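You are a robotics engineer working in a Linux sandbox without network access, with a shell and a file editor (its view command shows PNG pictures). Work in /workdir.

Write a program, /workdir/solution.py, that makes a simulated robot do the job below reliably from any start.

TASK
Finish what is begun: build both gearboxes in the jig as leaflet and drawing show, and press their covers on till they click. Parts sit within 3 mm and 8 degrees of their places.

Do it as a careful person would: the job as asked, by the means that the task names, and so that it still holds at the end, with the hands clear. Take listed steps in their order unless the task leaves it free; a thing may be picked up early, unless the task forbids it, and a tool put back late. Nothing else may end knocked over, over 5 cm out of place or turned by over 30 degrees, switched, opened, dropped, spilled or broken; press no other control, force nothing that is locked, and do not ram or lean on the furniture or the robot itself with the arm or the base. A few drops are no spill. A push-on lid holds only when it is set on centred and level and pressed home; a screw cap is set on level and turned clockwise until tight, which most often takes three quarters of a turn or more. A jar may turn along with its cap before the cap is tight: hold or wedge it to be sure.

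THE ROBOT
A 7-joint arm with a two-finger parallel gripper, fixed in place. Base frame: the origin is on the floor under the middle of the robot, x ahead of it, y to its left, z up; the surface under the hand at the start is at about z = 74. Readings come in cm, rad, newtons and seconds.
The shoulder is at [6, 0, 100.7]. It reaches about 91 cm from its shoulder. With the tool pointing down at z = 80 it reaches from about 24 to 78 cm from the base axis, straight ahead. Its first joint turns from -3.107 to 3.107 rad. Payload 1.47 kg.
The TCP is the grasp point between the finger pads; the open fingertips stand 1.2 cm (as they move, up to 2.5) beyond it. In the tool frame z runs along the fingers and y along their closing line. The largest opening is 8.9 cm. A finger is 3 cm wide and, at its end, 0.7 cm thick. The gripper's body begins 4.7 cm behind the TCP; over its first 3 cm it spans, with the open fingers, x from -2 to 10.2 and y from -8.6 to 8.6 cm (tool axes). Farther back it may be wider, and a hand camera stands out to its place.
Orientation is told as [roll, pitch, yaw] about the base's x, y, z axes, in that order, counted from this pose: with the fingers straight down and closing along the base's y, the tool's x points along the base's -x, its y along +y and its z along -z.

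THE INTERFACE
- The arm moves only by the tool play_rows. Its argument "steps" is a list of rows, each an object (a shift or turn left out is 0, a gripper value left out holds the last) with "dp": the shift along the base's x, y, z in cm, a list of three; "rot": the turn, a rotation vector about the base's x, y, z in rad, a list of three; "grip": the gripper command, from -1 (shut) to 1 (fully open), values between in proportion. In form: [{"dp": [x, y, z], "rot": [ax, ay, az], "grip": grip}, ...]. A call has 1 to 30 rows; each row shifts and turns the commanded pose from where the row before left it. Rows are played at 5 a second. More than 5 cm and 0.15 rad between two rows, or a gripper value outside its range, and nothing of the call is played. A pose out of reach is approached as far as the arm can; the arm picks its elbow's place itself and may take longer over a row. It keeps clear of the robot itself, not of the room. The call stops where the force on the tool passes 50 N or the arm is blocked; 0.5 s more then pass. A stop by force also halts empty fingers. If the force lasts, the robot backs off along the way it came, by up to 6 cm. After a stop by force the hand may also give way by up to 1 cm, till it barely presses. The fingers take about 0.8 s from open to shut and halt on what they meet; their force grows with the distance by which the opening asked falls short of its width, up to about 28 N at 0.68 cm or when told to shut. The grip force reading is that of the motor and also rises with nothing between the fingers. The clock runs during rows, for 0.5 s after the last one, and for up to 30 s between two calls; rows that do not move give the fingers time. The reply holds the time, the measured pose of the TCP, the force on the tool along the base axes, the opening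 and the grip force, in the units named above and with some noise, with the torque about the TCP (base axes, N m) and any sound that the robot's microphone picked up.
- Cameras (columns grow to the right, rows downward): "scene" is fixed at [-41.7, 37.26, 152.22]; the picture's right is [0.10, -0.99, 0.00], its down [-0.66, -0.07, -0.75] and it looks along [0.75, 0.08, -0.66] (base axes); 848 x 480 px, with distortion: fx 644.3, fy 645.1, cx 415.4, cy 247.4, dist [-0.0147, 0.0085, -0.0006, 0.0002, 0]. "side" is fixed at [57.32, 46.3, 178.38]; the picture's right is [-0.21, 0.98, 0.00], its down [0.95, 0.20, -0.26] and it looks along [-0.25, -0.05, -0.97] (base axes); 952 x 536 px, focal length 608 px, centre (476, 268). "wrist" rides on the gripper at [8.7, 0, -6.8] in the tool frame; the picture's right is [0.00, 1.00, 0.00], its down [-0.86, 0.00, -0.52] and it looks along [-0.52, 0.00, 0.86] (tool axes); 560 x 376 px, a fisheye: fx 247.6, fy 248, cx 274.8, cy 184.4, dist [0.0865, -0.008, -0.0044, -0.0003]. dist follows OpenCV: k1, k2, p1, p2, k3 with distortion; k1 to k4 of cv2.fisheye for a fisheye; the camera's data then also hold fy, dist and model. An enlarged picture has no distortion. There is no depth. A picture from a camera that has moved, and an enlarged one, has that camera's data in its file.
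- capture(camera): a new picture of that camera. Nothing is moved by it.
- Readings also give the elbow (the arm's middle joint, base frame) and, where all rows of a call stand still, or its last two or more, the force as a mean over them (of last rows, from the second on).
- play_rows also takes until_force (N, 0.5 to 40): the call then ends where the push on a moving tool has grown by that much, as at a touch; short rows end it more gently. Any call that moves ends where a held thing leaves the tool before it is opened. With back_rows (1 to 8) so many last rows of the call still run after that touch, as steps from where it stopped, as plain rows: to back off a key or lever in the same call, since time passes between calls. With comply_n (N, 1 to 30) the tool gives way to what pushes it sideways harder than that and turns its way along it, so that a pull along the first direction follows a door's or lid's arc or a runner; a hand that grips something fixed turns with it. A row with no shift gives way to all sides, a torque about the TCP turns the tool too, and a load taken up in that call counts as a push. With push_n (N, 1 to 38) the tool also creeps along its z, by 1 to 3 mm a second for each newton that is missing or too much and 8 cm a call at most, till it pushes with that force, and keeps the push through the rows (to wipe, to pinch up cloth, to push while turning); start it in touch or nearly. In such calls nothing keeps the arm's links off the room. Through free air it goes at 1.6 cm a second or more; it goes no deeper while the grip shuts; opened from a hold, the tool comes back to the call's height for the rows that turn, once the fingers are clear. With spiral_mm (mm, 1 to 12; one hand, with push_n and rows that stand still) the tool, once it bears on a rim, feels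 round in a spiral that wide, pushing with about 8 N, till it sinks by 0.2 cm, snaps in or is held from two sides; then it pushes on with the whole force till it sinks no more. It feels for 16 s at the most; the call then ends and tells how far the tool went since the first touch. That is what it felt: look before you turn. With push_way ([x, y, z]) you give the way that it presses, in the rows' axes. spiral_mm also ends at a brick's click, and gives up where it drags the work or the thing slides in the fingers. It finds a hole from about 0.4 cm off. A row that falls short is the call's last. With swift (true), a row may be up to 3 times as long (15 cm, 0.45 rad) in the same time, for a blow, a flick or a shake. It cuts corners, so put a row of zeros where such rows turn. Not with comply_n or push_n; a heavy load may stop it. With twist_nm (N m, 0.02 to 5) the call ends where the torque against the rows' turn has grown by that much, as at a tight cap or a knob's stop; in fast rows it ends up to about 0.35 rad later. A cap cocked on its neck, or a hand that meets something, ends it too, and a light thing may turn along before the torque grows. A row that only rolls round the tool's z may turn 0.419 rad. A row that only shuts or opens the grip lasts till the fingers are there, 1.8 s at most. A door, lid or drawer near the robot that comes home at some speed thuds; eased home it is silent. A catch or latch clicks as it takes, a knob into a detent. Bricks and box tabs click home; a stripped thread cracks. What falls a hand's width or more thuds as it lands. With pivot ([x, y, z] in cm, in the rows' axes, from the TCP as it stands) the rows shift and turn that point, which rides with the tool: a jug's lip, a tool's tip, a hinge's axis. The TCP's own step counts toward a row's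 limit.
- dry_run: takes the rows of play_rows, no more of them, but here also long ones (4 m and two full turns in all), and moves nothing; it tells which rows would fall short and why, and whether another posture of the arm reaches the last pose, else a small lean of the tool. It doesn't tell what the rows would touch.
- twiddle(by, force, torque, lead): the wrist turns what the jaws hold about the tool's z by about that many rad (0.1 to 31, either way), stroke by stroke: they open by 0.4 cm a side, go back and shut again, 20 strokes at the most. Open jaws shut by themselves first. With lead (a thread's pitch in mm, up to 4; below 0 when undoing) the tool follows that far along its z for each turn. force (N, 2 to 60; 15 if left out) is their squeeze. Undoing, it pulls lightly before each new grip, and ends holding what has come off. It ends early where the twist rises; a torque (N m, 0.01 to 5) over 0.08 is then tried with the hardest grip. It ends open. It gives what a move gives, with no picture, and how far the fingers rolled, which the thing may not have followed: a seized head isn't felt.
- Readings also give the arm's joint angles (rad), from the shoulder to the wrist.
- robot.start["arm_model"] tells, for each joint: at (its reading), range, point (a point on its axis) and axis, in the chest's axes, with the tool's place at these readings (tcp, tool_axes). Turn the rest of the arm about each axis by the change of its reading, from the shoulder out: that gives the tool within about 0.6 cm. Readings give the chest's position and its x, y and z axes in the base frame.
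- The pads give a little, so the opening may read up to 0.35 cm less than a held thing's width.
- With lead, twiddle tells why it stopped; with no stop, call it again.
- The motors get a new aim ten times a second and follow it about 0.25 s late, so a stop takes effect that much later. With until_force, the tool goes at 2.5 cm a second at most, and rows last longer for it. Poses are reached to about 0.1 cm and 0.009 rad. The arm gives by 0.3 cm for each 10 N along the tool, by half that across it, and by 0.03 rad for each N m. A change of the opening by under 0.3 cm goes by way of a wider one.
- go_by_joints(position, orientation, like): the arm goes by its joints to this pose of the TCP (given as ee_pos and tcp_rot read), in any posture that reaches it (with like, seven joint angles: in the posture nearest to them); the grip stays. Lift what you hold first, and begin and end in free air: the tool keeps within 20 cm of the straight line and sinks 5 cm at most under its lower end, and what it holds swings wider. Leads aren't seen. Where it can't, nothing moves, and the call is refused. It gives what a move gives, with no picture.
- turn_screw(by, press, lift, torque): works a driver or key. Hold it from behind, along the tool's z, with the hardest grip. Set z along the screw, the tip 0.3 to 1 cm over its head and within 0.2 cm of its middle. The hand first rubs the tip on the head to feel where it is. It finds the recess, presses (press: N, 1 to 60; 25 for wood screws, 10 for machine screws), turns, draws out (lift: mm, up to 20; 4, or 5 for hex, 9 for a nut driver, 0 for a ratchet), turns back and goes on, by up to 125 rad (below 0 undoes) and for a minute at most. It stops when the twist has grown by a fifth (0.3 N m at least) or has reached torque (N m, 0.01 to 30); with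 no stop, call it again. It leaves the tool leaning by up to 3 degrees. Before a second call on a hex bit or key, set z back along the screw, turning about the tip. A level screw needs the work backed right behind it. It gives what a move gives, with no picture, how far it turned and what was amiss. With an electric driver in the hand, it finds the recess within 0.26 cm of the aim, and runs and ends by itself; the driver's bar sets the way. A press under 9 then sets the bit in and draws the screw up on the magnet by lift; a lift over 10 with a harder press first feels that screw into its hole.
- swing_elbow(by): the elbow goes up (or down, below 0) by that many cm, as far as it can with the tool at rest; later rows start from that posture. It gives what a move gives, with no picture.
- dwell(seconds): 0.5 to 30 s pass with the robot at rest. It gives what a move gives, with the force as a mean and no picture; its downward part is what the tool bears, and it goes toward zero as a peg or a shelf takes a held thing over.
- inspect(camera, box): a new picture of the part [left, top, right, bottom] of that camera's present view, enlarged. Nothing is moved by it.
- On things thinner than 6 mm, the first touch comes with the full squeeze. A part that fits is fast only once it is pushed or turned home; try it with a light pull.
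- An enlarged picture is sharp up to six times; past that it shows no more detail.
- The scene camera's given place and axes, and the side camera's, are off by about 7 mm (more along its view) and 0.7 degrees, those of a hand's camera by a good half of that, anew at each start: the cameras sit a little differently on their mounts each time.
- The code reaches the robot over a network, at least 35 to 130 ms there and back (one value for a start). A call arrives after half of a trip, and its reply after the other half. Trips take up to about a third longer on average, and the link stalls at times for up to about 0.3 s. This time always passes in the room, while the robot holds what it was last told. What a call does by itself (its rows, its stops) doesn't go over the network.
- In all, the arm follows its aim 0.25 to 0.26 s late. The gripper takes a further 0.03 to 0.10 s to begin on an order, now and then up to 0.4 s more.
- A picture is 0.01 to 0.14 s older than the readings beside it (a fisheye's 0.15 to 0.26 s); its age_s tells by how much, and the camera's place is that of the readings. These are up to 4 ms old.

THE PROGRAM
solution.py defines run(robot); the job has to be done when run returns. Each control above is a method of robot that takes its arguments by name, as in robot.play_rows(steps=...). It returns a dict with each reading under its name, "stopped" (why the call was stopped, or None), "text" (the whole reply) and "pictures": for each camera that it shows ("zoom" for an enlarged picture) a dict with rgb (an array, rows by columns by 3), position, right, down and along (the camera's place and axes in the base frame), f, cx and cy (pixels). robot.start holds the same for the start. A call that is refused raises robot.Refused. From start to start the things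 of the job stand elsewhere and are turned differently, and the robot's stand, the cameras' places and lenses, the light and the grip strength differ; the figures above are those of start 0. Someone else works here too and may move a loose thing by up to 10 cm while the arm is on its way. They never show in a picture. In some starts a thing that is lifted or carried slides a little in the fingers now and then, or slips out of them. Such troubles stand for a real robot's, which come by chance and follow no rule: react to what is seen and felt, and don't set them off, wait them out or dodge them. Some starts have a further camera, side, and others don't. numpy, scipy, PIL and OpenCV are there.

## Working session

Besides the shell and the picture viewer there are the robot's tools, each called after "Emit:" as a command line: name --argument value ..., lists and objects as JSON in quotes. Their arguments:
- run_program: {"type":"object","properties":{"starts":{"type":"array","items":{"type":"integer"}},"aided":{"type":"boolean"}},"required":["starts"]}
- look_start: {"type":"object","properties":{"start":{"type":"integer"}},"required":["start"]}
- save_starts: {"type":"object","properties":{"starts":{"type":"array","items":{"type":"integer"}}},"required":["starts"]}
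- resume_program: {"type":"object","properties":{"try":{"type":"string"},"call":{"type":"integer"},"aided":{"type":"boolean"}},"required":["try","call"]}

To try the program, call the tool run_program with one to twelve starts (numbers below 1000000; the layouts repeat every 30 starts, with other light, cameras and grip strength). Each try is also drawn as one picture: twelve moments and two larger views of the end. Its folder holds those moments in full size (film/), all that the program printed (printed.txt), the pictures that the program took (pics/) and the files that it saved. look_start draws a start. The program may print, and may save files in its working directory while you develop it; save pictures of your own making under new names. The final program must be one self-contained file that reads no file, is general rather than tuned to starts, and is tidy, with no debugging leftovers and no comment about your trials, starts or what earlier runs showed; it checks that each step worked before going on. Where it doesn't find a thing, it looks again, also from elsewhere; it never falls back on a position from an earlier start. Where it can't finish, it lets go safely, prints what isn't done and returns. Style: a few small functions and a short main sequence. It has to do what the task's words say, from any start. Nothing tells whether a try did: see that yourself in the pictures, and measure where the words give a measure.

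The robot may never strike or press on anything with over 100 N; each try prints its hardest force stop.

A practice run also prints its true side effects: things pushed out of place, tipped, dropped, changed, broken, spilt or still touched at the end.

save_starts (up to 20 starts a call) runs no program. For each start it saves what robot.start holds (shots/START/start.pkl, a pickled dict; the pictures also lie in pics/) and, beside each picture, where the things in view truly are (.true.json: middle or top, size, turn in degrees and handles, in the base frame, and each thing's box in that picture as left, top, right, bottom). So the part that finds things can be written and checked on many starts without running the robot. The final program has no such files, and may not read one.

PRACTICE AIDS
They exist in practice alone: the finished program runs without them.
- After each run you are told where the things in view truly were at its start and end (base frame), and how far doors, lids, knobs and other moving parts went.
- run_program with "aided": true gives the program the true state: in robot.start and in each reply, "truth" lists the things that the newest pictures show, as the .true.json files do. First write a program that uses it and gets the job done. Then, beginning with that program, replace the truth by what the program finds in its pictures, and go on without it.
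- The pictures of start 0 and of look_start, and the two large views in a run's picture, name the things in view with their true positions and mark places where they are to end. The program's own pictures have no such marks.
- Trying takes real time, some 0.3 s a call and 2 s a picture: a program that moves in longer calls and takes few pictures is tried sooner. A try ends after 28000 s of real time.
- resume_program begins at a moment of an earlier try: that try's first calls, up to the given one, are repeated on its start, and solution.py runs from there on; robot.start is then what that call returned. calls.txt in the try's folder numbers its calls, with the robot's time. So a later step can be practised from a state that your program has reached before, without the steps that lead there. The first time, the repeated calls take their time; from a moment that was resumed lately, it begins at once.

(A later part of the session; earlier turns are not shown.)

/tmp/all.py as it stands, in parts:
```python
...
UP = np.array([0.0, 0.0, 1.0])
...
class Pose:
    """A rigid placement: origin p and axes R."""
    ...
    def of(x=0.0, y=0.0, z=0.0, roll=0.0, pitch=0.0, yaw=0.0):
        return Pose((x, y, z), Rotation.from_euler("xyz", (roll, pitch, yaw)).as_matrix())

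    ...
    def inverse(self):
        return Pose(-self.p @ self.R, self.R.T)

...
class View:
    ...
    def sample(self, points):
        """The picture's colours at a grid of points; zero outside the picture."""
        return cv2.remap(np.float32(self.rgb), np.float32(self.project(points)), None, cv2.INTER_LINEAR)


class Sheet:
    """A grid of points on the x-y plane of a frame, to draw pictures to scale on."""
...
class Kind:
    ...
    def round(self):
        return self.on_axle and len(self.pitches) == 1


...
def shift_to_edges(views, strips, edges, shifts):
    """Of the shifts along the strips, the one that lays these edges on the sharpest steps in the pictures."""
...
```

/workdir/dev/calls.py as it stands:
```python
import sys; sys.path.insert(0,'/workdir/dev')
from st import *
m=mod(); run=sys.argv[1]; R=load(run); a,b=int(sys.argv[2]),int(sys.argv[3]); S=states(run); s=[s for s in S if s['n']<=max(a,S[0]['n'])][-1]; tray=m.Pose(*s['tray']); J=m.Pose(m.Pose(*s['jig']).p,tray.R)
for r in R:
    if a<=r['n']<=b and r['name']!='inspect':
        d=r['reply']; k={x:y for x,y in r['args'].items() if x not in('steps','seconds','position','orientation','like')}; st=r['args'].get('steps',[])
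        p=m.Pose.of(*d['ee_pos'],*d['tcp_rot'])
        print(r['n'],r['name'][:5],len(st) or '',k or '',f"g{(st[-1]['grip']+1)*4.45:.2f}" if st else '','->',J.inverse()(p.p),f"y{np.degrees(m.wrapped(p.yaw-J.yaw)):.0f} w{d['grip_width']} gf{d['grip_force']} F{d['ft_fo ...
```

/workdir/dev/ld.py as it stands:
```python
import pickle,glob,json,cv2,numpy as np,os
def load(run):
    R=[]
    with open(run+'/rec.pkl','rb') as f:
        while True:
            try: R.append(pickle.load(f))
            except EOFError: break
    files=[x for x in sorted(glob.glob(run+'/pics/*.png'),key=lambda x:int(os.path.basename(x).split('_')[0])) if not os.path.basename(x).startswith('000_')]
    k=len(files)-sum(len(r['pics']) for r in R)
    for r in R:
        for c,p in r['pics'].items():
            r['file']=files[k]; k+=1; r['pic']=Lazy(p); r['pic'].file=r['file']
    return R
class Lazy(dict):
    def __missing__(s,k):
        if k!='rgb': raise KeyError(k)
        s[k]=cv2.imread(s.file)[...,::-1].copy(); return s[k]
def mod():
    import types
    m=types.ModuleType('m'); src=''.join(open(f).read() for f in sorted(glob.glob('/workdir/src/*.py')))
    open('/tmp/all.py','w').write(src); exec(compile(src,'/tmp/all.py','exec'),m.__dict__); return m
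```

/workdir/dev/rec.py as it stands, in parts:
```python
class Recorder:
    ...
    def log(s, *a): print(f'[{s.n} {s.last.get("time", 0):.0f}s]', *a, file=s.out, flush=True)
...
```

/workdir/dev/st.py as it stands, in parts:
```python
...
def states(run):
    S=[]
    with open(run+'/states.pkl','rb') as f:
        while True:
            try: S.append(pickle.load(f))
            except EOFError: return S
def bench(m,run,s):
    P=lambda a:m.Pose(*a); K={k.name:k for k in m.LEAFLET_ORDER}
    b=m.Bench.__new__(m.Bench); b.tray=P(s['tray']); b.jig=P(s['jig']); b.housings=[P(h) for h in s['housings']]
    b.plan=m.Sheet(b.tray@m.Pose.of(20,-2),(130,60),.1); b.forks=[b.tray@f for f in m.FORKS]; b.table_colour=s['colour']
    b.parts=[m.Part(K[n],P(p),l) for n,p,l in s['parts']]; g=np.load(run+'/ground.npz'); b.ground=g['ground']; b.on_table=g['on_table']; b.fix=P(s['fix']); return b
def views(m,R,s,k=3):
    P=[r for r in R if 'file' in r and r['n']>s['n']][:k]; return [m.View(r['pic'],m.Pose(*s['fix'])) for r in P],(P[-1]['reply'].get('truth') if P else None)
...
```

View /workdir/v/a.jpg

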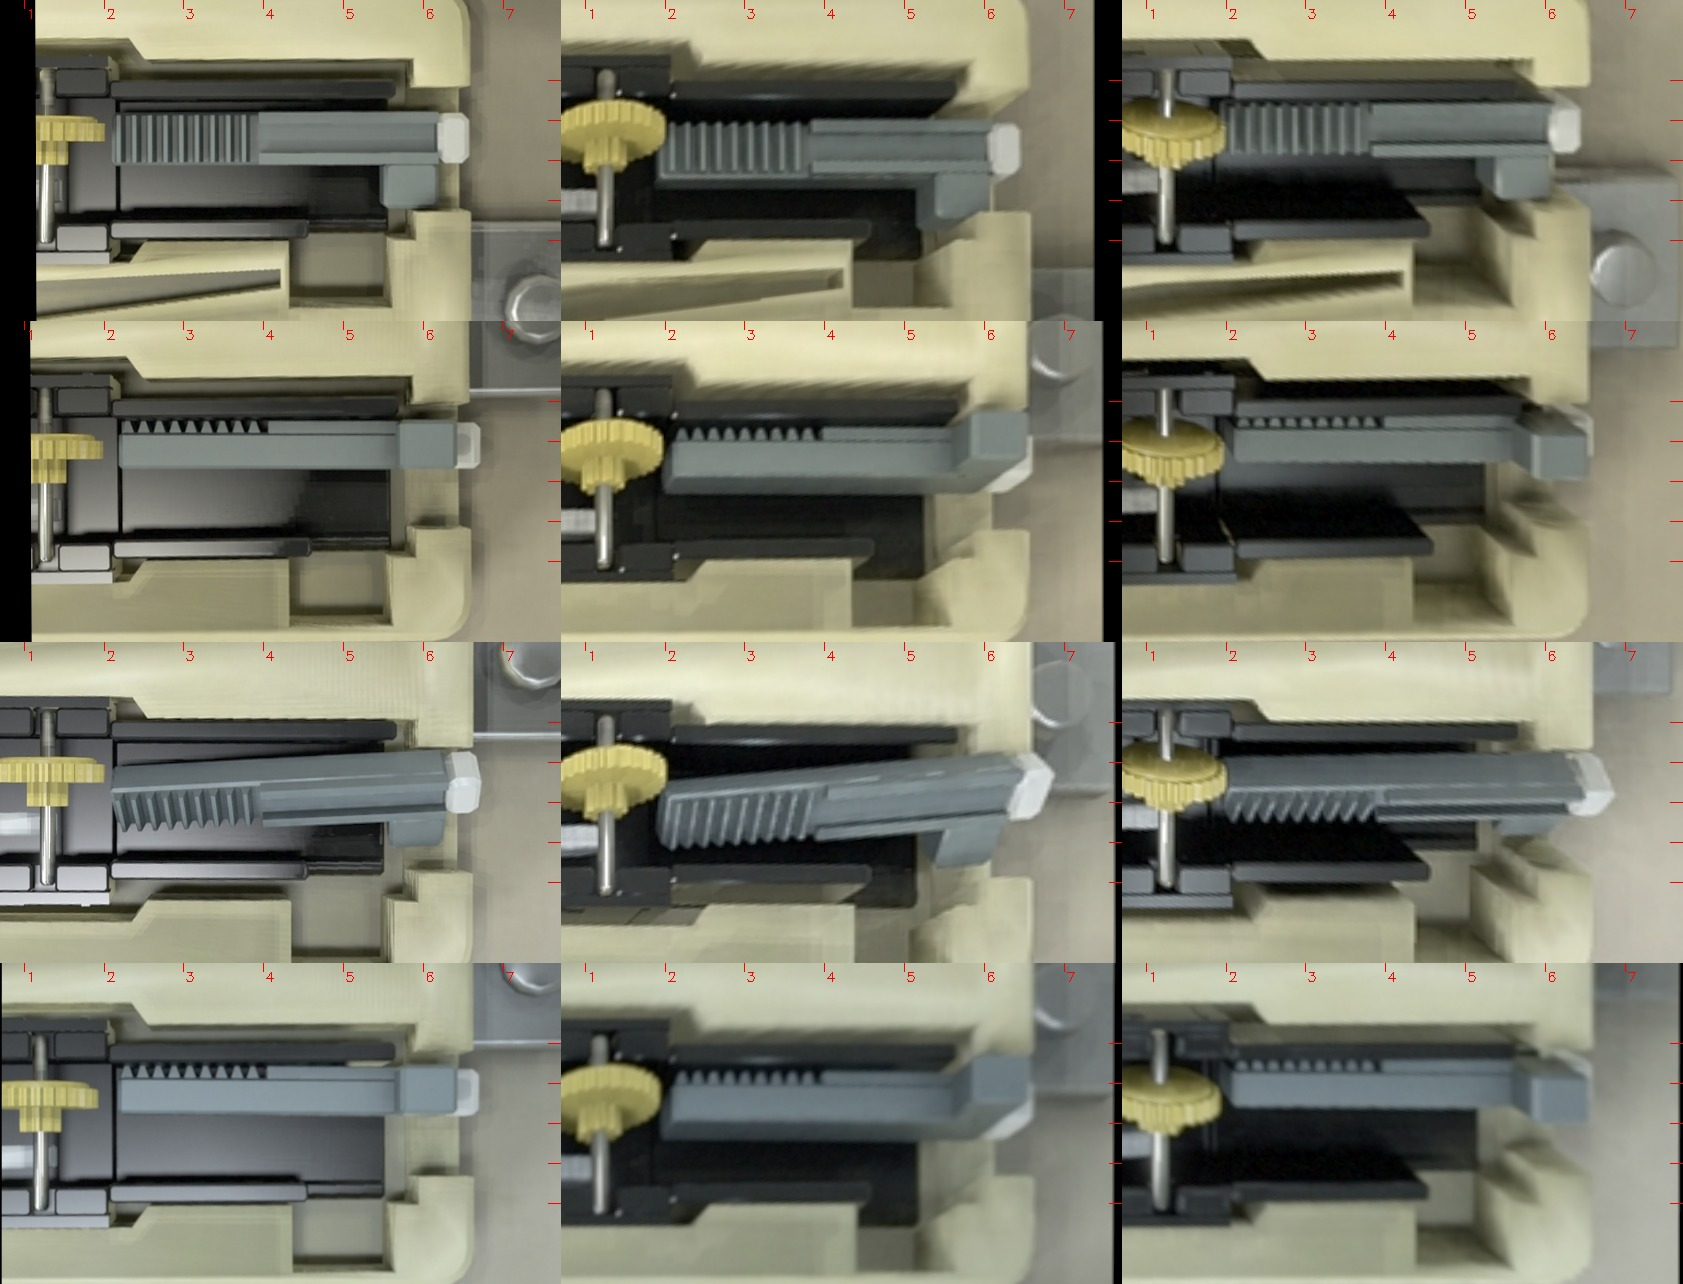

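```bash
cd /workdir; python3 dev/calls.py runs/021_start6 1229 1258 | cut -c1-170; grep -n "housing" runs/021_start6/log.txt | tail -6; python3 dev/calls.py runs/021_start6 1300 1312 | cut -c1-170
```

```text
1229 play_ 17  g3.60 -> [1.45 8.84 6.28] y-172 w3.62 gf0.0 F[0.3, 0.1, 0.2] 
1230 play_ 2  g3.60 -> [1.47 8.9  4.83] y-172 w3.62 gf0.0 F[-1.4, 0.3, -0.1] 
1231 play_ 7 {'until_force': 6} g3.60 -> [1.44 9.   2.64] y-172 w3.62 gf0.2 F[-0.4, 0.9, -0.2] 
1232 play_ 4  g3.60 -> [1.43 8.92 2.81] y-172 w3.62 gf0.0 F[-0.1, -0.2, -0.4] 
1233 play_ 5  g2.10 -> [1.43 8.92 2.8 ] y-172 w2.61 gf14.2 F[-0.7, 0.1, -0.2] 
1234 play_ 4  g2.10 -> [1.45 8.88 3.99] y-172 w2.61 gf13.9 F[0.6, -0.1, -1.4] 
1235 play_ 30  g2.10 -> [-0.33  2.38  6.49] y0 w2.61 gf14.2 F[-0.6, 0.4, -0.5] 
1236 play_ 1  g2.10 -> [-0.38  2.34  6.47] y0 w2.61 gf14.4 F[-1.0, 0.4, -0.6] 
1237 play_ 2  g2.10 -> [-0.39  2.36  6.01] y0 w2.61 gf13.9 F[0.1, -0.1, -1.3] 
1238 play_ 2 {'until_force': 5} g2.10 -> [-0.39  2.36  5.6 ] y0 w2.61 gf13.9 F[0.0, 0.0, 0.0] 
1239 play_ 7 {'until_force': 5} g2.10 -> [-0.38  2.44  5.2 ] y0 w2.61 gf13.5 F[0.0, -0.2, 1.4] stopped in row 7: the force on the tool changed by
1240 play_ 3  g3.20 -> [-0.38  2.44  5.2 ] y0 w3.16 gf0.1 F[0.8, 0.0, 0.0] 
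1241 play_ 3  g3.20 -> [-0.38  2.44  5.2 ] y0 w3.16 gf0.0 F[0.1, 0.4, 0.6] 
1242 play_ 4  g3.20 -> [-0.38  2.41  6.66] y0 w3.16 gf0.0 F[1.0, 0.1, -0.9] 
1243 play_ 4  g0.80 -> [-0.4   2.36  6.93] y0 w0.73 gf0.0 F[0.5, 0.5, -0.2] 
1244 play_ 2  g0.80 -> [-0.4   2.41  6.14] y0 w0.73 gf0.0 F[-0.1, 0.9, -0.6] 
1245 play_ 20 {'until_force': 12} g0.80 -> [-0.39  2.45  5.86] y0 w0.73 gf0.1 F[-0.2, -0.7, 2.4] stopped in row 11: the force on the tool changed b
1246 play_ 2  g0.80 -> [-0.51  2.26  6.84] y0 w0.73 gf0.1 F[0.3, 0.1, -0.2] 
1247 play_ 4  g0.80 -> [-3.51  2.26  6.85] y0 w0.73 gf0.1 F[0.9, 0.0, 0.9] 
1248 play_ 2  g0.80 -> [-3.46  2.31  6.07] y0 w0.69 gf0.0 F[0.9, -0.5, -0.5] 
1249 play_ 20 {'until_force': 20} g0.80 -> [-3.42  2.37  5.87] y0 w0.69 gf0.2 F[-0.8, 0.0, 2.1] stopped in row 15: the force on the tool changed b
1250 play_ 2  g0.80 -> [-3.5   2.28  6.81] y1 w0.72 gf0.1 F[-0.3, -0.2, -0.8] 
1251 play_ 5  g0.80 -> [3.51 2.25 6.84] y1 w0.72 gf0.1 F[-0.7, -0.2, -0.7] 
1252 play_ 2  g0.80 -> [3.45 2.27 6.05] y1 w0.72 gf0.0 F[1.0, -0.9, 0.0] 
1253 play_ 20 {'until_force': 20} g0.80 -> [3.55 2.44 5.64] y1 w0.67 gf0.0 F[0.3, -0.8, 2.6] stopped in row 16: the force on the tool changed b
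1254 play_ 2  g0.80 -> [3.59 2.31 6.86] y0 w0.74 gf0.1 F[-0.3, 0.9, 0.5] 
1255 play_ 4  g0.80 -> [-0.4   2.3   6.81] y0 w0.74 gf0.1 F[0.5, -0.7, 0.1] 
1256 play_ 2  g0.80 -> [-0.47  2.3   6.02] y0 w0.74 gf0.0 F[-0.5, 0.8, -0.8] 
1257 play_ 20 {'until_force': 30} g0.80 -> [-0.43  2.42  5.43] y0 w0.87 gf3.2 F[-9.1, -5.1, 25.8] 
1258 play_ 2  g0.80 -> [-0.41  2.2   6.79] y0 w0.71 gf0.1 F[-0.2, -0.4, 0.1] 
146:[995 1440s]   housing [0.29 2.37 0.  ] y0 0.4 err [0.07 0.09]
154:[1049 1513s]   housing [ 0.15 -2.08  0.  ] y-0 -0.2 err [0.07 0.02]
162:[1104 1588s]   housing [0.32 2.36 0.  ] y0 0.4 err [0.09 0.08]
169:[1144 1642s]   housing [ 0.1  -2.09  0.  ] y-0 -0.0 err [0.02 0.01]
175:[1179 1696s]   housing [0.07 2.39 0.  ] y0 0.4 err [-0.23  0.03]
181:[1215 1752s]   housing [ 0.15 -2.07  0.  ] y-0 -0.1 err [0.06 0.03]
1300 play_ 2  g2.10 -> [-0.48 -2.06  6.02] y-180 w2.6 gf14.2 F[0.7, 0.2, 0.3] 
1301 play_ 2 {'until_force': 5} g2.10 -> [-0.47 -2.06  5.64] y-180 w2.6 gf14.1 F[0.3, -0.5, 0.3] 
1302 play_ 4  g2.10 -> [-0.44 -2.06  5.62] y180 w2.6 gf14.8 F[0.3, -0.1, 0.6] 
1303 play_ 4  g2.10 -> [-0.33 -2.08  5.59] y180 w2.6 gf14.3 F[-0.5, 0.8, -1.1] 
1304 play_ 4  g2.10 -> [-0.38 -2.09  5.63] y180 w2.6 gf13.6 F[0.1, 0.0, 0.2] 
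1305 play_ 7 {'until_force': 5} g2.10 -> [-0.38 -2.04  4.94] y180 w2.6 gf14.2 F[-0.3, -1.4, 3.0] 
1306 play_ 3  g3.20 -> [-0.4  -2.12  4.88] y180 w3.16 gf0.0 F[0.4, 0.3, 0.1] 
1307 play_ 3  g3.20 -> [-0.41 -2.11  4.88] y180 w3.16 gf0.1 F[0.2, 0.3, 0.4] 
1308 play_ 4  g3.20 -> [-0.4  -2.13  6.34] y180 w3.16 gf0.1 F[0.2, -1.1, -0.9] 
1309 play_ 4  g0.80 -> [-0.38 -2.11  7.04] y180 w0.71 gf0.1 F[-0.3, 0.8, 0.5] 
1310 play_ 2  g0.80 -> [-0.35 -2.2   6.16] y180 w0.71 gf0.1 F[0.1, 0.9, -0.5] 
1311 play_ 20 {'until_force': 12} g0.80 -> [-0.33 -2.07  5.51] y180 w0.71 gf0.4 F[-0.9, 0.2, 1.0] stopped in row 13: the force on the tool changed b
1312 play_ 2  g0.80 -> [-0.4  -2.07  6.92] y-180 w0.71 gf0.1 F[0.0, -0.7, 0.1] 
```

```bash
cd /workdir; cat > dev/t_slot.py <<'EOF'
import sys; sys.path.insert(0,'/workdir/dev')
from st import *
m=mod(); UP=m.UP
for run in sys.argv[1:]:
    R=load(run); S=states(run); out=[]; pts=[]
    for s in [s for s in S if s['kind']=='housing']:
        b=bench(m,run,s); V,T=views(m,R,s); last=[x for x in S if x['kind']=='examine'][0]
        h=min((m.Pose(*h) for h in last['housings']),key=lambda h:np.linalg.norm(h.p-s['pocket'][0]))
        sh=np.arange(-.3,.3,.005); f=lambda x,w,e:m.shift_to_edges(V,[m.Sheet(h@m.Pose.of(x,0,2,yaw=np.pi/2),(3.6,w),.01)],np.outer((1,-1),e),sh)
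        r=[f(6.12,.4,[.78]),f(3.4,1.4,[1.13]),f(-1.5,6,[1.43])]
        out.append(np.round(r,2)); pts.append(h((6.12,r[0],0)))
    print(run[5:],*out,'slot distance',np.linalg.norm(pts[0]-pts[1]).round(2))
EOF
python3 dev/t_slot.py runs/021_* runs/020_start{0,1,3,4,7,10,15,16,22}
```

```text
021_start1 [0. 0. 0.] [ 0.04  0.01 -0.01] slot distance 4.39
021_start11 [ 0.02  0.01 -0.03] [-0.01 -0.01 -0.02] slot distance 4.4
021_start22 [ 0.   -0.01 -0.02] [-0.01  0.    0.  ] slot distance 4.39
021_start4 [0.   0.01 0.02] [ 0.01  0.   -0.02] slot distance 4.41
021_start6 [-0.01 -0.02 -0.02] [0. 0. 0.] slot distance 4.4
021_start8 [0.01 0.   0.01] [ 0.   -0.01 -0.02] slot distance 4.4
020_start0 [0.   0.01 0.03] [0. 0. 0.] slot distance 4.41
020_start1 [0.01 0.01 0.04] [-0.02  0.   -0.01] slot distance 4.41
020_start3 [-0.01 -0.01 -0.01] [0.01 0.02 0.06] slot distance 4.41
020_start4 [0.   0.02 0.03] [-0.02 -0.01  0.02] slot distance 4.39
020_start7 [0.01 0.02 0.01] [0.   0.   0.03] slot distance 4.41
020_start10 [ 0.   -0.01 -0.05] [-0.01 -0.01  0.  ] slot distance 4.4
020_start15 [ 0.   -0.02 -0.02] [-0.01 -0.03  0.05] slot distance 4.41
020_start16 [0.01 0.02 0.  ] [-0.01  0.    0.01] slot distance 4.39
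020_start22 [-0.01 -0.01 -0.01] [-0.01  0.01  0.01] slot distance 4.4
```

```bash
cd /workdir; sed -n '/install rack 1/,$p' runs/021_start22/log.txt | grep housing | cut -c1-90; sed -n '/install rack 1/,$p' runs/021_start4/log.txt | grep housing | cut -c1-90; for r in runs/021_*; do echo $r; grep "  housing" $r/log.txt | python3 -c "
import sys,re,numpy as np
A=[[float(x) for x in re.findall(r'-?\d+\.\d*',l.split('housing')[1])] for l in sys.stdin]
A=np.array([a for a in A if len(a)==6])
for s in (1,-1):
    B=A[A[:,1]*s>0]; print(' x',' '.join('%d'%round(100*(v-B[0,0])) for v in B[:,0])); print(' y',' '.join('%d'%round(100*(v-B[0,1])) for v in B[:,1])); print(' ex',' '.join('%d'%round(100*v) for v in B[:,4]))
"; done
```

```text
[1473 2172s]   housing [-0.05 -2.19  0.  ] y-0 -0.2 err [ 0.02 -0.07]
[1486 2201s]   housing [-0.07 -2.2   0.  ] y-0 -0.2 err [-0.   -0.08]
[1499 2230s]   housing [-0.06 -2.18  0.  ] y-0 -0.2 err [ 0.01 -0.06]
[1512 2260s]   housing [-0.07 -2.2   0.  ] y-0 -0.2 err [ 0.   -0.07]
[1525 2288s]   housing [-0.07 -2.19  0.  ] y-0 -0.2 err [-0.   -0.07]
[1538 2314s]   housing [-0.06 -2.19  0.  ] y-0 -0.2 err [ 0.01 -0.07]
[1551 2344s]   housing [-0.05 -2.2   0.  ] y-0 -0.2 err [ 0.02 -0.07]
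[1564 2374s]   housing [-0.08 -2.19  0.  ] y-0 -0.2 err [-0.01 -0.07]
[1577 2403s]   housing [-0.05 -2.21  0.  ] y-0 -0.2 err [ 0.02 -0.09]
[1586 2427s]   housing [-0.07 -2.19  0.  ] y-0 -0.2 err [ 0.   -0.06]
[1263 1793s]   housing [ 0.2  -2.23  0.  ] y-0 -0.3 err [-0.04 -0.03]
[1301 1855s]   housing [-0.01 -2.2   0.  ] y0 -0.1 err [-0.04 -0.09]
[1314 1885s]   housing [-0.   -2.18  0.  ] y-0 -0.1 err [-0.04 -0.08]
[1329 1920s]   housing [ 0.01 -2.18  0.  ] y-0 -0.1 err [-0.03 -0.08]
[1338 1945s]   housing [ 0.01 -2.18  0.  ] y-0 -0.2 err [-0.03 -0.08]
[1351 1977s]   housing [ 0.01 -2.18  0.  ] y-0 -0.2 err [-0.03 -0.07]
[1364 2006s]   housing [ 0.01 -2.19  0.  ] y0 -0.0 err [-0.03 -0.09]
[1373 2030s]   housing [ 0.03 -2.19  0.  ] y0 -0.0 err [-0.01 -0.08]
[1386 2059s]   housing [ 0.01 -2.18  0.  ] y0 -0.1 err [-0.02 -0.08]
[1395 2082s]   housing [ 0.01 -2.19  0.  ] y-0 -0.1 err [-0.02 -0.09]
[1404 2107s]   housing [ 0.02 -2.2   0.  ] y0 0.0 err [-0.02 -0.1 ]
runs/021_start1
 x 0 12 6 16 16 15 16 18 18 16
 y 0 -6 -1 -10 -9 -10 -12 -10 -10 -11
 ex 3 9 3 6 5 5 5 7 8 6
 x 0 4 5 -2 -3 -4 -3 2 3
 y 0 -8 -4 -10 -9 -10 -10 -10 -10
 ex 3 7 8 2 1 0 1 6 6
runs/021_start11
 x 0 0 0 -1 -16 -19 -17 -21 -19 -18 -12 -11 -12 -11 -8 -7 -4 -5 -17
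 y 0 0 0 -6 -9 -11 -1 12 12 6 6 10 9 9 8 7 13 11 7
 ex 3 3 3 -5 2 -1 1 -4 -1 -1 -1 0 -2 -1 3 3 -1 6 1
 x 0 3 5 11 8 15 5 8 8 8 9 9 13 9 13
 y 0 0 -3 -13 -6 -7 -6 -12 -11 -10 -10 -12 -11 -12 -13
 ex 1 -3 -2 -2 2 -5 -1 -5 -6 -6 -4 -5 0 -4 -1
runs/021_start22
 x 0 7 8 9 10 7 7 7 11 19 20 19 19 19 -6 -19 -13 -37
 y 0 -5 -7 -9 -8 -9 -8 -7 -5 -5 -9 -11 -10 -13 -7 0 -7 -9
 ex -1 -2 -1 0 1 -2 -2 -1 2 3 -3 3 3 3 0 -6 6 -25
 x 0 -1 -6 -8 -6 -10 -7 -11 -8 -7 -10 -4 -4 -3 -5 -4 -5 -5 -4 -3 -6 -3 -5
 y 0 0 -2 -4 -7 -11 -12 -13 -12 -12 -12 -13 -12 -11 -12 -10 -12 -11 -11 -12 -11 -13 -11
 ex -1 -2 7 -3 -1 -5 5 1 4 -2 2 2 1 2 0 1 0 0 1 2 -1 2 0
runs/021_start4
 x 0 4 4 4 4 3 1 1 4 -1 4 0 3 0
 y 0 -1 -1 -5 -7 -11 -14 -12 -12 -11 -11 -13 -13 -13
 ex -7 -3 -3 -3 -3 -4 -6 -6 -3 -8 -3 -7 -4 -7
 x 0 0 2 1 0 6 4 5 3 5 4 4 2 8 3 -18 -17 -16 -16 -16 -16 -14 -16 -16 -15
 y 0 -1 8 5 6 -13 -12 -12 -12 -12 -12 -12 -13 -13 -13 -10 -8 -8 -8 -8 -9 -9 -8 -9 -10
 ex -7 -7 -5 -6 -7 -1 -3 -1 -3 -1 -2 -3 -4 1 -4 -4 -4 -3 -3 -3 -3 -1 -2 -2 -2
runs/021_start6
 x 0 7 7 9 9 10 12 13 15 20 19 16 19 -6
 y 0 9 5 7 10 12 12 10 11 11 12 12 11 14
 ex 4 -3 5 -1 -1 8 9 10 6 11 9 7 9 -23
 x 0 3 1 3 6 1 1 5 6 2 3 -2 3
 y 0 0 -2 0 2 -5 -4 -4 2 1 6 5 7
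 ex 4 -1 5 -1 3 5 5 8 9 -2 7 2 6
runs/021_start8
 x 0 -2 -1 -5 -3 -2 -1 11 6 5 5 1 4 2 -3 3
 y 0 -1 -12 -11 -11 -10 -10 -5 -5 -10 -12 -12 -11 -13 -12 -13
 ex 3 5 -3 1 -1 -2 -3 -1 4 5 -3 2 -1 0 6 0
 x 0 -2 -2 -1 1 2 -3 -5 -2 -1 0 -6 -5 -3 -7 -11 -15 -20
 y 0 -4 -5 -9 -9 -3 -1 -10 13 13 13 7 3 3 -2 -3 -9 -10
 ex 4 -2 -1 -2 -4 2 7 1 6 5 4 3 2 0 4 1 -2 3
```

```bash
cd /workdir; cat > dev/t_hx.py <<'EOF'
import sys; sys.path.insert(0,'/workdir/dev')
from st import *
from scipy import ndimage
m=mod(); UP=m.UP
def curve(views, strips, edges, shifts):
    c=0
    for view in views:
      for strip in strips:
        shade = np.log(view.sample(strip.points).mean(2) + 8)
        slope = np.sqrt(np.abs(ndimage.gaussian_filter(shade, (6, 2), order=(0, 1)))).mean(0)
        places = strip.corner[0] + strip.step * np.arange(len(slope))
        c += np.interp(np.add.outer(shifts, np.ravel(edges)), places, slope).sum(1)
    return c
notches = np.add.outer([k.seat[0] for k in m.LEAFLET_ORDER if k.on_axle], (-m.NOTCH / 2, m.NOTCH / 2))
for run in sys.argv[1:]:
    R=load(run); S=states(run); E=[s for s in S if s['kind']=='examine']; P=[m.Pose(*h) for h in E[0]['housings']]; out=[]
    for i,s in enumerate(S[:-1]):
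        if s['kind']!='examine': continue
        u=[n for n,h in enumerate(P) if (np.abs(h.inverse()(s['guess'][0])[:2])<(7,2.2)).all()]
        if not u: continue
        V,T=views(m,R,s); n=u[0]; h=m.Pose(*S[i+1]['housings'][n]); loc=P[n].inverse()(h.p); h0=h@m.Pose.of(-loc[0]); sh=np.arange(-.45,.45,.005)
        c=curve(V,[m.Sheet(h0@m.Pose.of(0,y,2),(5,.24),.01) for y in(-.97,.97)],notches,sh); k=c.argmax(); other=c[np.abs(sh-sh[k])>.15].max()
        out.append(f"{s['parts'][s['part']][0][:2]}{loc[0]:+.2f}/{sh[k]:+.2f}({other/c[k]:.2f})" if abs(loc[0]-sh[k])>.03 or other/c[k]>.85 else '.')
    print(run[5:],' '.join(out))
EOF
python3 dev/t_hx.py runs/021_* runs/020_start{0,3,10,15,16}
```

```text
021_start1 . . . . cr+0.05/+0.02(0.69) . . . . . . . . . . . . .
021_start11 . . . . . . . . . . . . . . . . . . . . . . . . . . . . . . . ra+0.13/+0.13(0.87)
021_start22 . . . . . . . . . . . . . . . . . . . . . . . . . . . . ra-0.37/-0.12(0.90) . . . . . . . . .
021_start4 . . . . . . . . . . . . . . . . . . . . . . . . . ra-0.01/-0.00(0.89) . . . . . . . . . .
021_start6 . . . . . . . . . . . . . . . . . . . . . . . ra-0.06/+0.13(0.93) .
021_start8 . . . . . . . . . . . . . . . . . . . . . . . . . . . . . . . .
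020_start0 . . . . . . . . . . . . . . . . . . . . ca+0.19/+0.15(0.79) ca-0.08/-0.07(0.93) . . . . . . . ra+0.16/+0.16(0.93)
020_start3 . . . . . . . . . . . ca+0.05/+0.02(0.72) . . . . ra+0.01/+0.02(0.86) .
020_start10 . . . . . . . . . . . . . . . . . . . ra+0.24/+0.18(0.84) . . ra+0.17/+0.18(0.85) . ra+0.26/+0.20(0.87)
020_start15 . . . . . . . . . . . . . . . . . . . . .
020_start16 . . . . . . . . . . . . . ca+0.06/+0.02(0.72) . ra+0.09/+0.04(0.81) .
```

```bash
cd /workdir; awk -F'[][ ]' '$2>=318 && $2<=460' runs/021_start11/log.txt | grep -v "housing\|unwind" | cut -c1-150; python3 dev/calls.py runs/021_start11 353 376 | cut -c1-120;  awk -F'[][ ]' '$2>=1206 && $2<=1335' runs/021_start22/log.txt | grep -v "housing\|unwind" | cut -c1-150
```

```text
[319 514s]   measure crown wheel [-27.96   1.06   1.75] y-0 tilt 8 like 0.61 1s err 0.1 z1.8 t99
[337 540s] TRIAL crown wheel 0 B at [ 0.03 -0.03 -0.01] w2.15 held(0.07,-0.02,3.0 t100 y-88.0) w2.28 open(0.35,-0.02,2.0 t97 y-74.0) reclosed(0.35,-0.
[348 552s]   measure crown wheel [-1.4   2.27  2.03] y16 tilt 8 like 0.69 1s err 0.1 z2.0 t97
[348 552s]   near crown wheel [0.3  0.02 0.23] [-8. -1. 16.]
[352 562s]   FELT HIGH 0.16
[352 562s]   SQUARE True
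[385 606s]   measure crown wheel [-1.7   2.11  2.01] y3 tilt 47 like 0.76 7s err 0.0 z2.0 t138
[385 606s]   NOT NEAR crown wheel [ 0.15 -0.1   0.21] [-47.  -1.   3.]
[385 606s] NO MOVE crown wheel
[394 632s]   measure crown wheel [-1.71  2.1   2.08] y3 tilt 47 like 0.75 8s err 0.1 z2.0 t138
[394 632s]   NOT NEAR crown wheel [ 0.16 -0.1   0.28] [-47.  -1.   3.]
[394 632s] STAGE crown wheel  w 0.18 pick [-1.74  2.57  3.02] y-87 [ 0. 15.] release [-27.98   0.87   2.87] y-90 [ 0. 60.] tilt 2
[400 656s]   PICK FAILED 1.2 0.18
[409 666s]   measure crown wheel [-1.5   2.18  2.08] y17 tilt 44 like 0.79 6s err 0.1 z2.0 t135
[409 666s]   NOT NEAR crown wheel [ 0.35 -0.1   0.28] [-44.  -7.  16.]
[409 666s] STAGE crown wheel  w 0.19 pick [-1.54  2.29  2.85] y-73 [ 0. 15.] release [-27.98   0.79   2.61] y-90 [ 0. 55.] tilt 4
[421 694s]   PICK FAILED 1.2 0.19134171618254495
[430 704s]   measure crown wheel [-1.52  2.37  2.04] y17 tilt 41 like 0.78 8s err 0.1 z2.0 t131
[430 704s]   NOT NEAR crown wheel [ 0.38 -0.06  0.24] [-41.  -6.  16.]
[430 704s] STAGE crown wheel  w 0.18 pick [-0.93  0.42  3.25] y-73 [  0. -45.] release [-10.22  -9.15   0.39] y-73 [ 0. -5.] tilt 1
[454 748s]   measure crown wheel [-10.85  -7.26   0.53] y15 tilt 20 like 0.73 9s err 0.1 z0.5 t68
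[454 748s] STAGE crown wheel  w 1.40 pick [-10.82  -7.39   0.19] y-75 [0. 0.] release [-27.98   0.95   1.38] y-90 [ -0. -20.] tilt 0
353 play_ 4  g1.26 -> [-0.28  2.67  7.04] y0 w1.2 gf0.0 F[0.3, -0.1, 0.9] 
354 play_ 2  g1.26 -> [-0.28  2.67  7.05] y0 w1.2 gf0.0 F[-0.6, -0.3, -0.9] 
355 play_ 7 {'until_force': 6} g1.26 -> [-0.31  2.72  4.79] y0 w1.2 gf0.2 F[0.0, 0.2, 2.0] 
356 play_ 4  g1.26 -> [-0.24  2.79  4.81] y-0 w1.2 gf0.0 F[0.0, 0.7, 1.0] 
357 play_ 4  g1.26 -> [-0.33  2.74  4.8 ] y-0 w1.2 gf0.1 F[-0.4, 0.8, 0.7] 
358 play_ 5  g0.00 -> [-0.33  2.74  4.8 ] y-0 w0.26 gf24.4 F[0.1, 0.1, -0.8] 
359 play_ 4  g0.00 -> [-0.33  2.72  5.96] y-0 w0.26 gf24.6 F[0.2, -0.4, -0.3] 
360 play_ 4  g0.00 -> [-0.57  2.64  6.62] y-0 w0.26 gf24.4 F[-0.5, 0.1, 1.0] 
361 play_ 2  g0.00 -> [-0.57  2.67  6.04] y-0 w0.26 gf24.8 F[-0.4, -0.3, -0.9] 
362 play_ 4 {'until_force': 5} g0.00 -> [-0.45  2.74  4.81] y-0 w0.26 gf24.4 F[0.7, -2.0, 2.1] 
363 play_ 4  g0.00 -> [-0.44  2.74  4.89] y-0 w0.26 gf24.1 F[2.6, -2.1, 0.7] 
364 play_ 4  g0.00 -> [-0.43  2.7   4.85] y0 w0.26 gf24.8 F[2.0, -1.5, 0.8] 
365 play_ 4  g0.00 -> [-0.45  2.68  4.89] y0 w0.26 gf23.8 F[2.9, -2.2, 0.9] 
366 play_ 4  g0.00 -> [-0.45  2.72  4.85] y0 w0.26 gf24.3 F[1.3, -2.1, 1.2] 
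367 play_ 4  g0.00 -> [-0.45  2.72  4.85] y0 w0.26 gf24.7 F[0.8, -1.9, 0.7] 
368 play_ 4  g0.00 -> [-0.47  2.71  4.89] y0 w0.26 gf24.4 F[2.2, -1.6, 1.1] 
369 play_ 4  g0.00 -> [-0.47  2.72  4.88] y0 w0.26 gf24.3 F[2.0, -2.1, 0.6] 
370 play_ 4  g0.00 -> [-0.5   2.7   4.96] y0 w0.26 gf24.9 F[2.7, -2.1, 1.2] 
371 play_ 4  g0.00 -> [-0.45  2.74  4.8 ] y0 w0.26 gf24.2 F[1.2, -2.8, 1.5] 
372 play_ 4  g0.00 -> [-0.53  2.69  4.94] y0 w0.26 gf24.2 F[1.6, -2.4, 1.1] 
373 play_ 4  g0.00 -> [-0.54  2.7   4.92] y0 w0.26 gf24.2 F[1.7, -2.3, 3.4] 
374 play_ 3  g0.86 -> [-0.51  2.67  4.92] y0 w0.79 gf0.1 F[-0.2, 0.2, -0.4] 
375 play_ 3  g0.86 -> [-0.51  2.68  4.93] y0 w0.79 gf0.0 F[-0.1, 0.3, -1.1] 
376 play_ 4  g0.86 -> [-0.52  2.65  6.32] y0 w0.79 gf0.1 F[-0.4, -1.0, 0.0] 
[1206 1747s] TRIAL cam wheel 0 D at [ 0.02 -0.04 -0.04] w2.21 held(-0.02,-0.01,2.3 t90 y89.0) w2.87 open(0.05,-0.08,2.0 t97 y88.0)
[1217 1758s]   measure cam wheel [1.44 2.04 1.97] y-1 tilt 6 like 0.53 1s err 0.1 z2.0 t97
[1217 1758s]   near cam wheel [ 0.02 -0.14  0.17] [-6.  0. -1.]
[1221 1767s]   FELT HIGH 0.12
[1221 1767s]   SQUARE True
[1227 1776s]   PICK FAILED 1.29 0.27999999999999997
[1236 1785s]   measure cam wheel [1.43 1.95 2.  ] y-2 tilt 25 like 0.56 11s err 0.1 z2.0 t117
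[1236 1785s]   near cam wheel [ 0.01 -0.25  0.2 ] [-25.   0.  -2.]
[1240 1803s]   FELT HIGH 0.16
[1240 1803s]   SQUARE True
[1248 1815s]   PICK FAILED 1.28 0.27999999999999997
[1257 1824s]   measure cam wheel [1.48 1.93 1.93] y-0 tilt 23 like 0.54 10s err 0.1 z1.9 t114
[1257 1824s]   near cam wheel [ 0.06 -0.25  0.13] [-23.   0.  -0.]
[1261 1842s]   FELT HIGH 0.16
[1261 1842s]   SQUARE True
[1272 1856s]    # stopped in row 1: the held thing left the tool; the commanded pose is now the measured one  [] [44.94, 42.56, 78.72] 0.0
[1272 1856s]   SETTLE failed [-0.06  0.   -0.13 -0.   -0.   -0.  ]
[1284 1870s]   measure cam wheel [1.31 1.98 1.92] y0 tilt 25 like 0.57 12s err 0.1 z2.0 t116
[1284 1870s]   near cam wheel [ 0.14 -0.25  0.12] [-25.  -0.   0.]
[1288 1889s]   FELT HIGH 0.17
[1288 1889s] STAGE cam wheel  w 0.18 pick [ 1.32 -0.18  2.17] y-90 [0. 0.] release [-14.81  -0.96   1.49] y-90 [ 0. 20.] tilt 5
[1294 1903s]   PICK FAILED 1.16 0.18000000000000005
[1303 1912s]   measure cam wheel [1.03 1.93 1.97] y-3 tilt 16 like 0.49 1s err 0.1 z1.9 t103
[1303 1912s]   NOT NEAR cam wheel [-0.01 -0.38  0.17] [-16.   0.  -3.]
[1303 1912s]   SQUARE True
[1328 1949s]   measure cam wheel [1.04 2.24 1.87] y0 tilt 1 like 0.51 1s err 0.1 z1.8 t90
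[1328 1949s]   near cam wheel [-0.06  0.01  0.07] [1. 0. 0.]
[1332 1958s]   felt 0.03
[1332 1958s] install cam wheel 1
```

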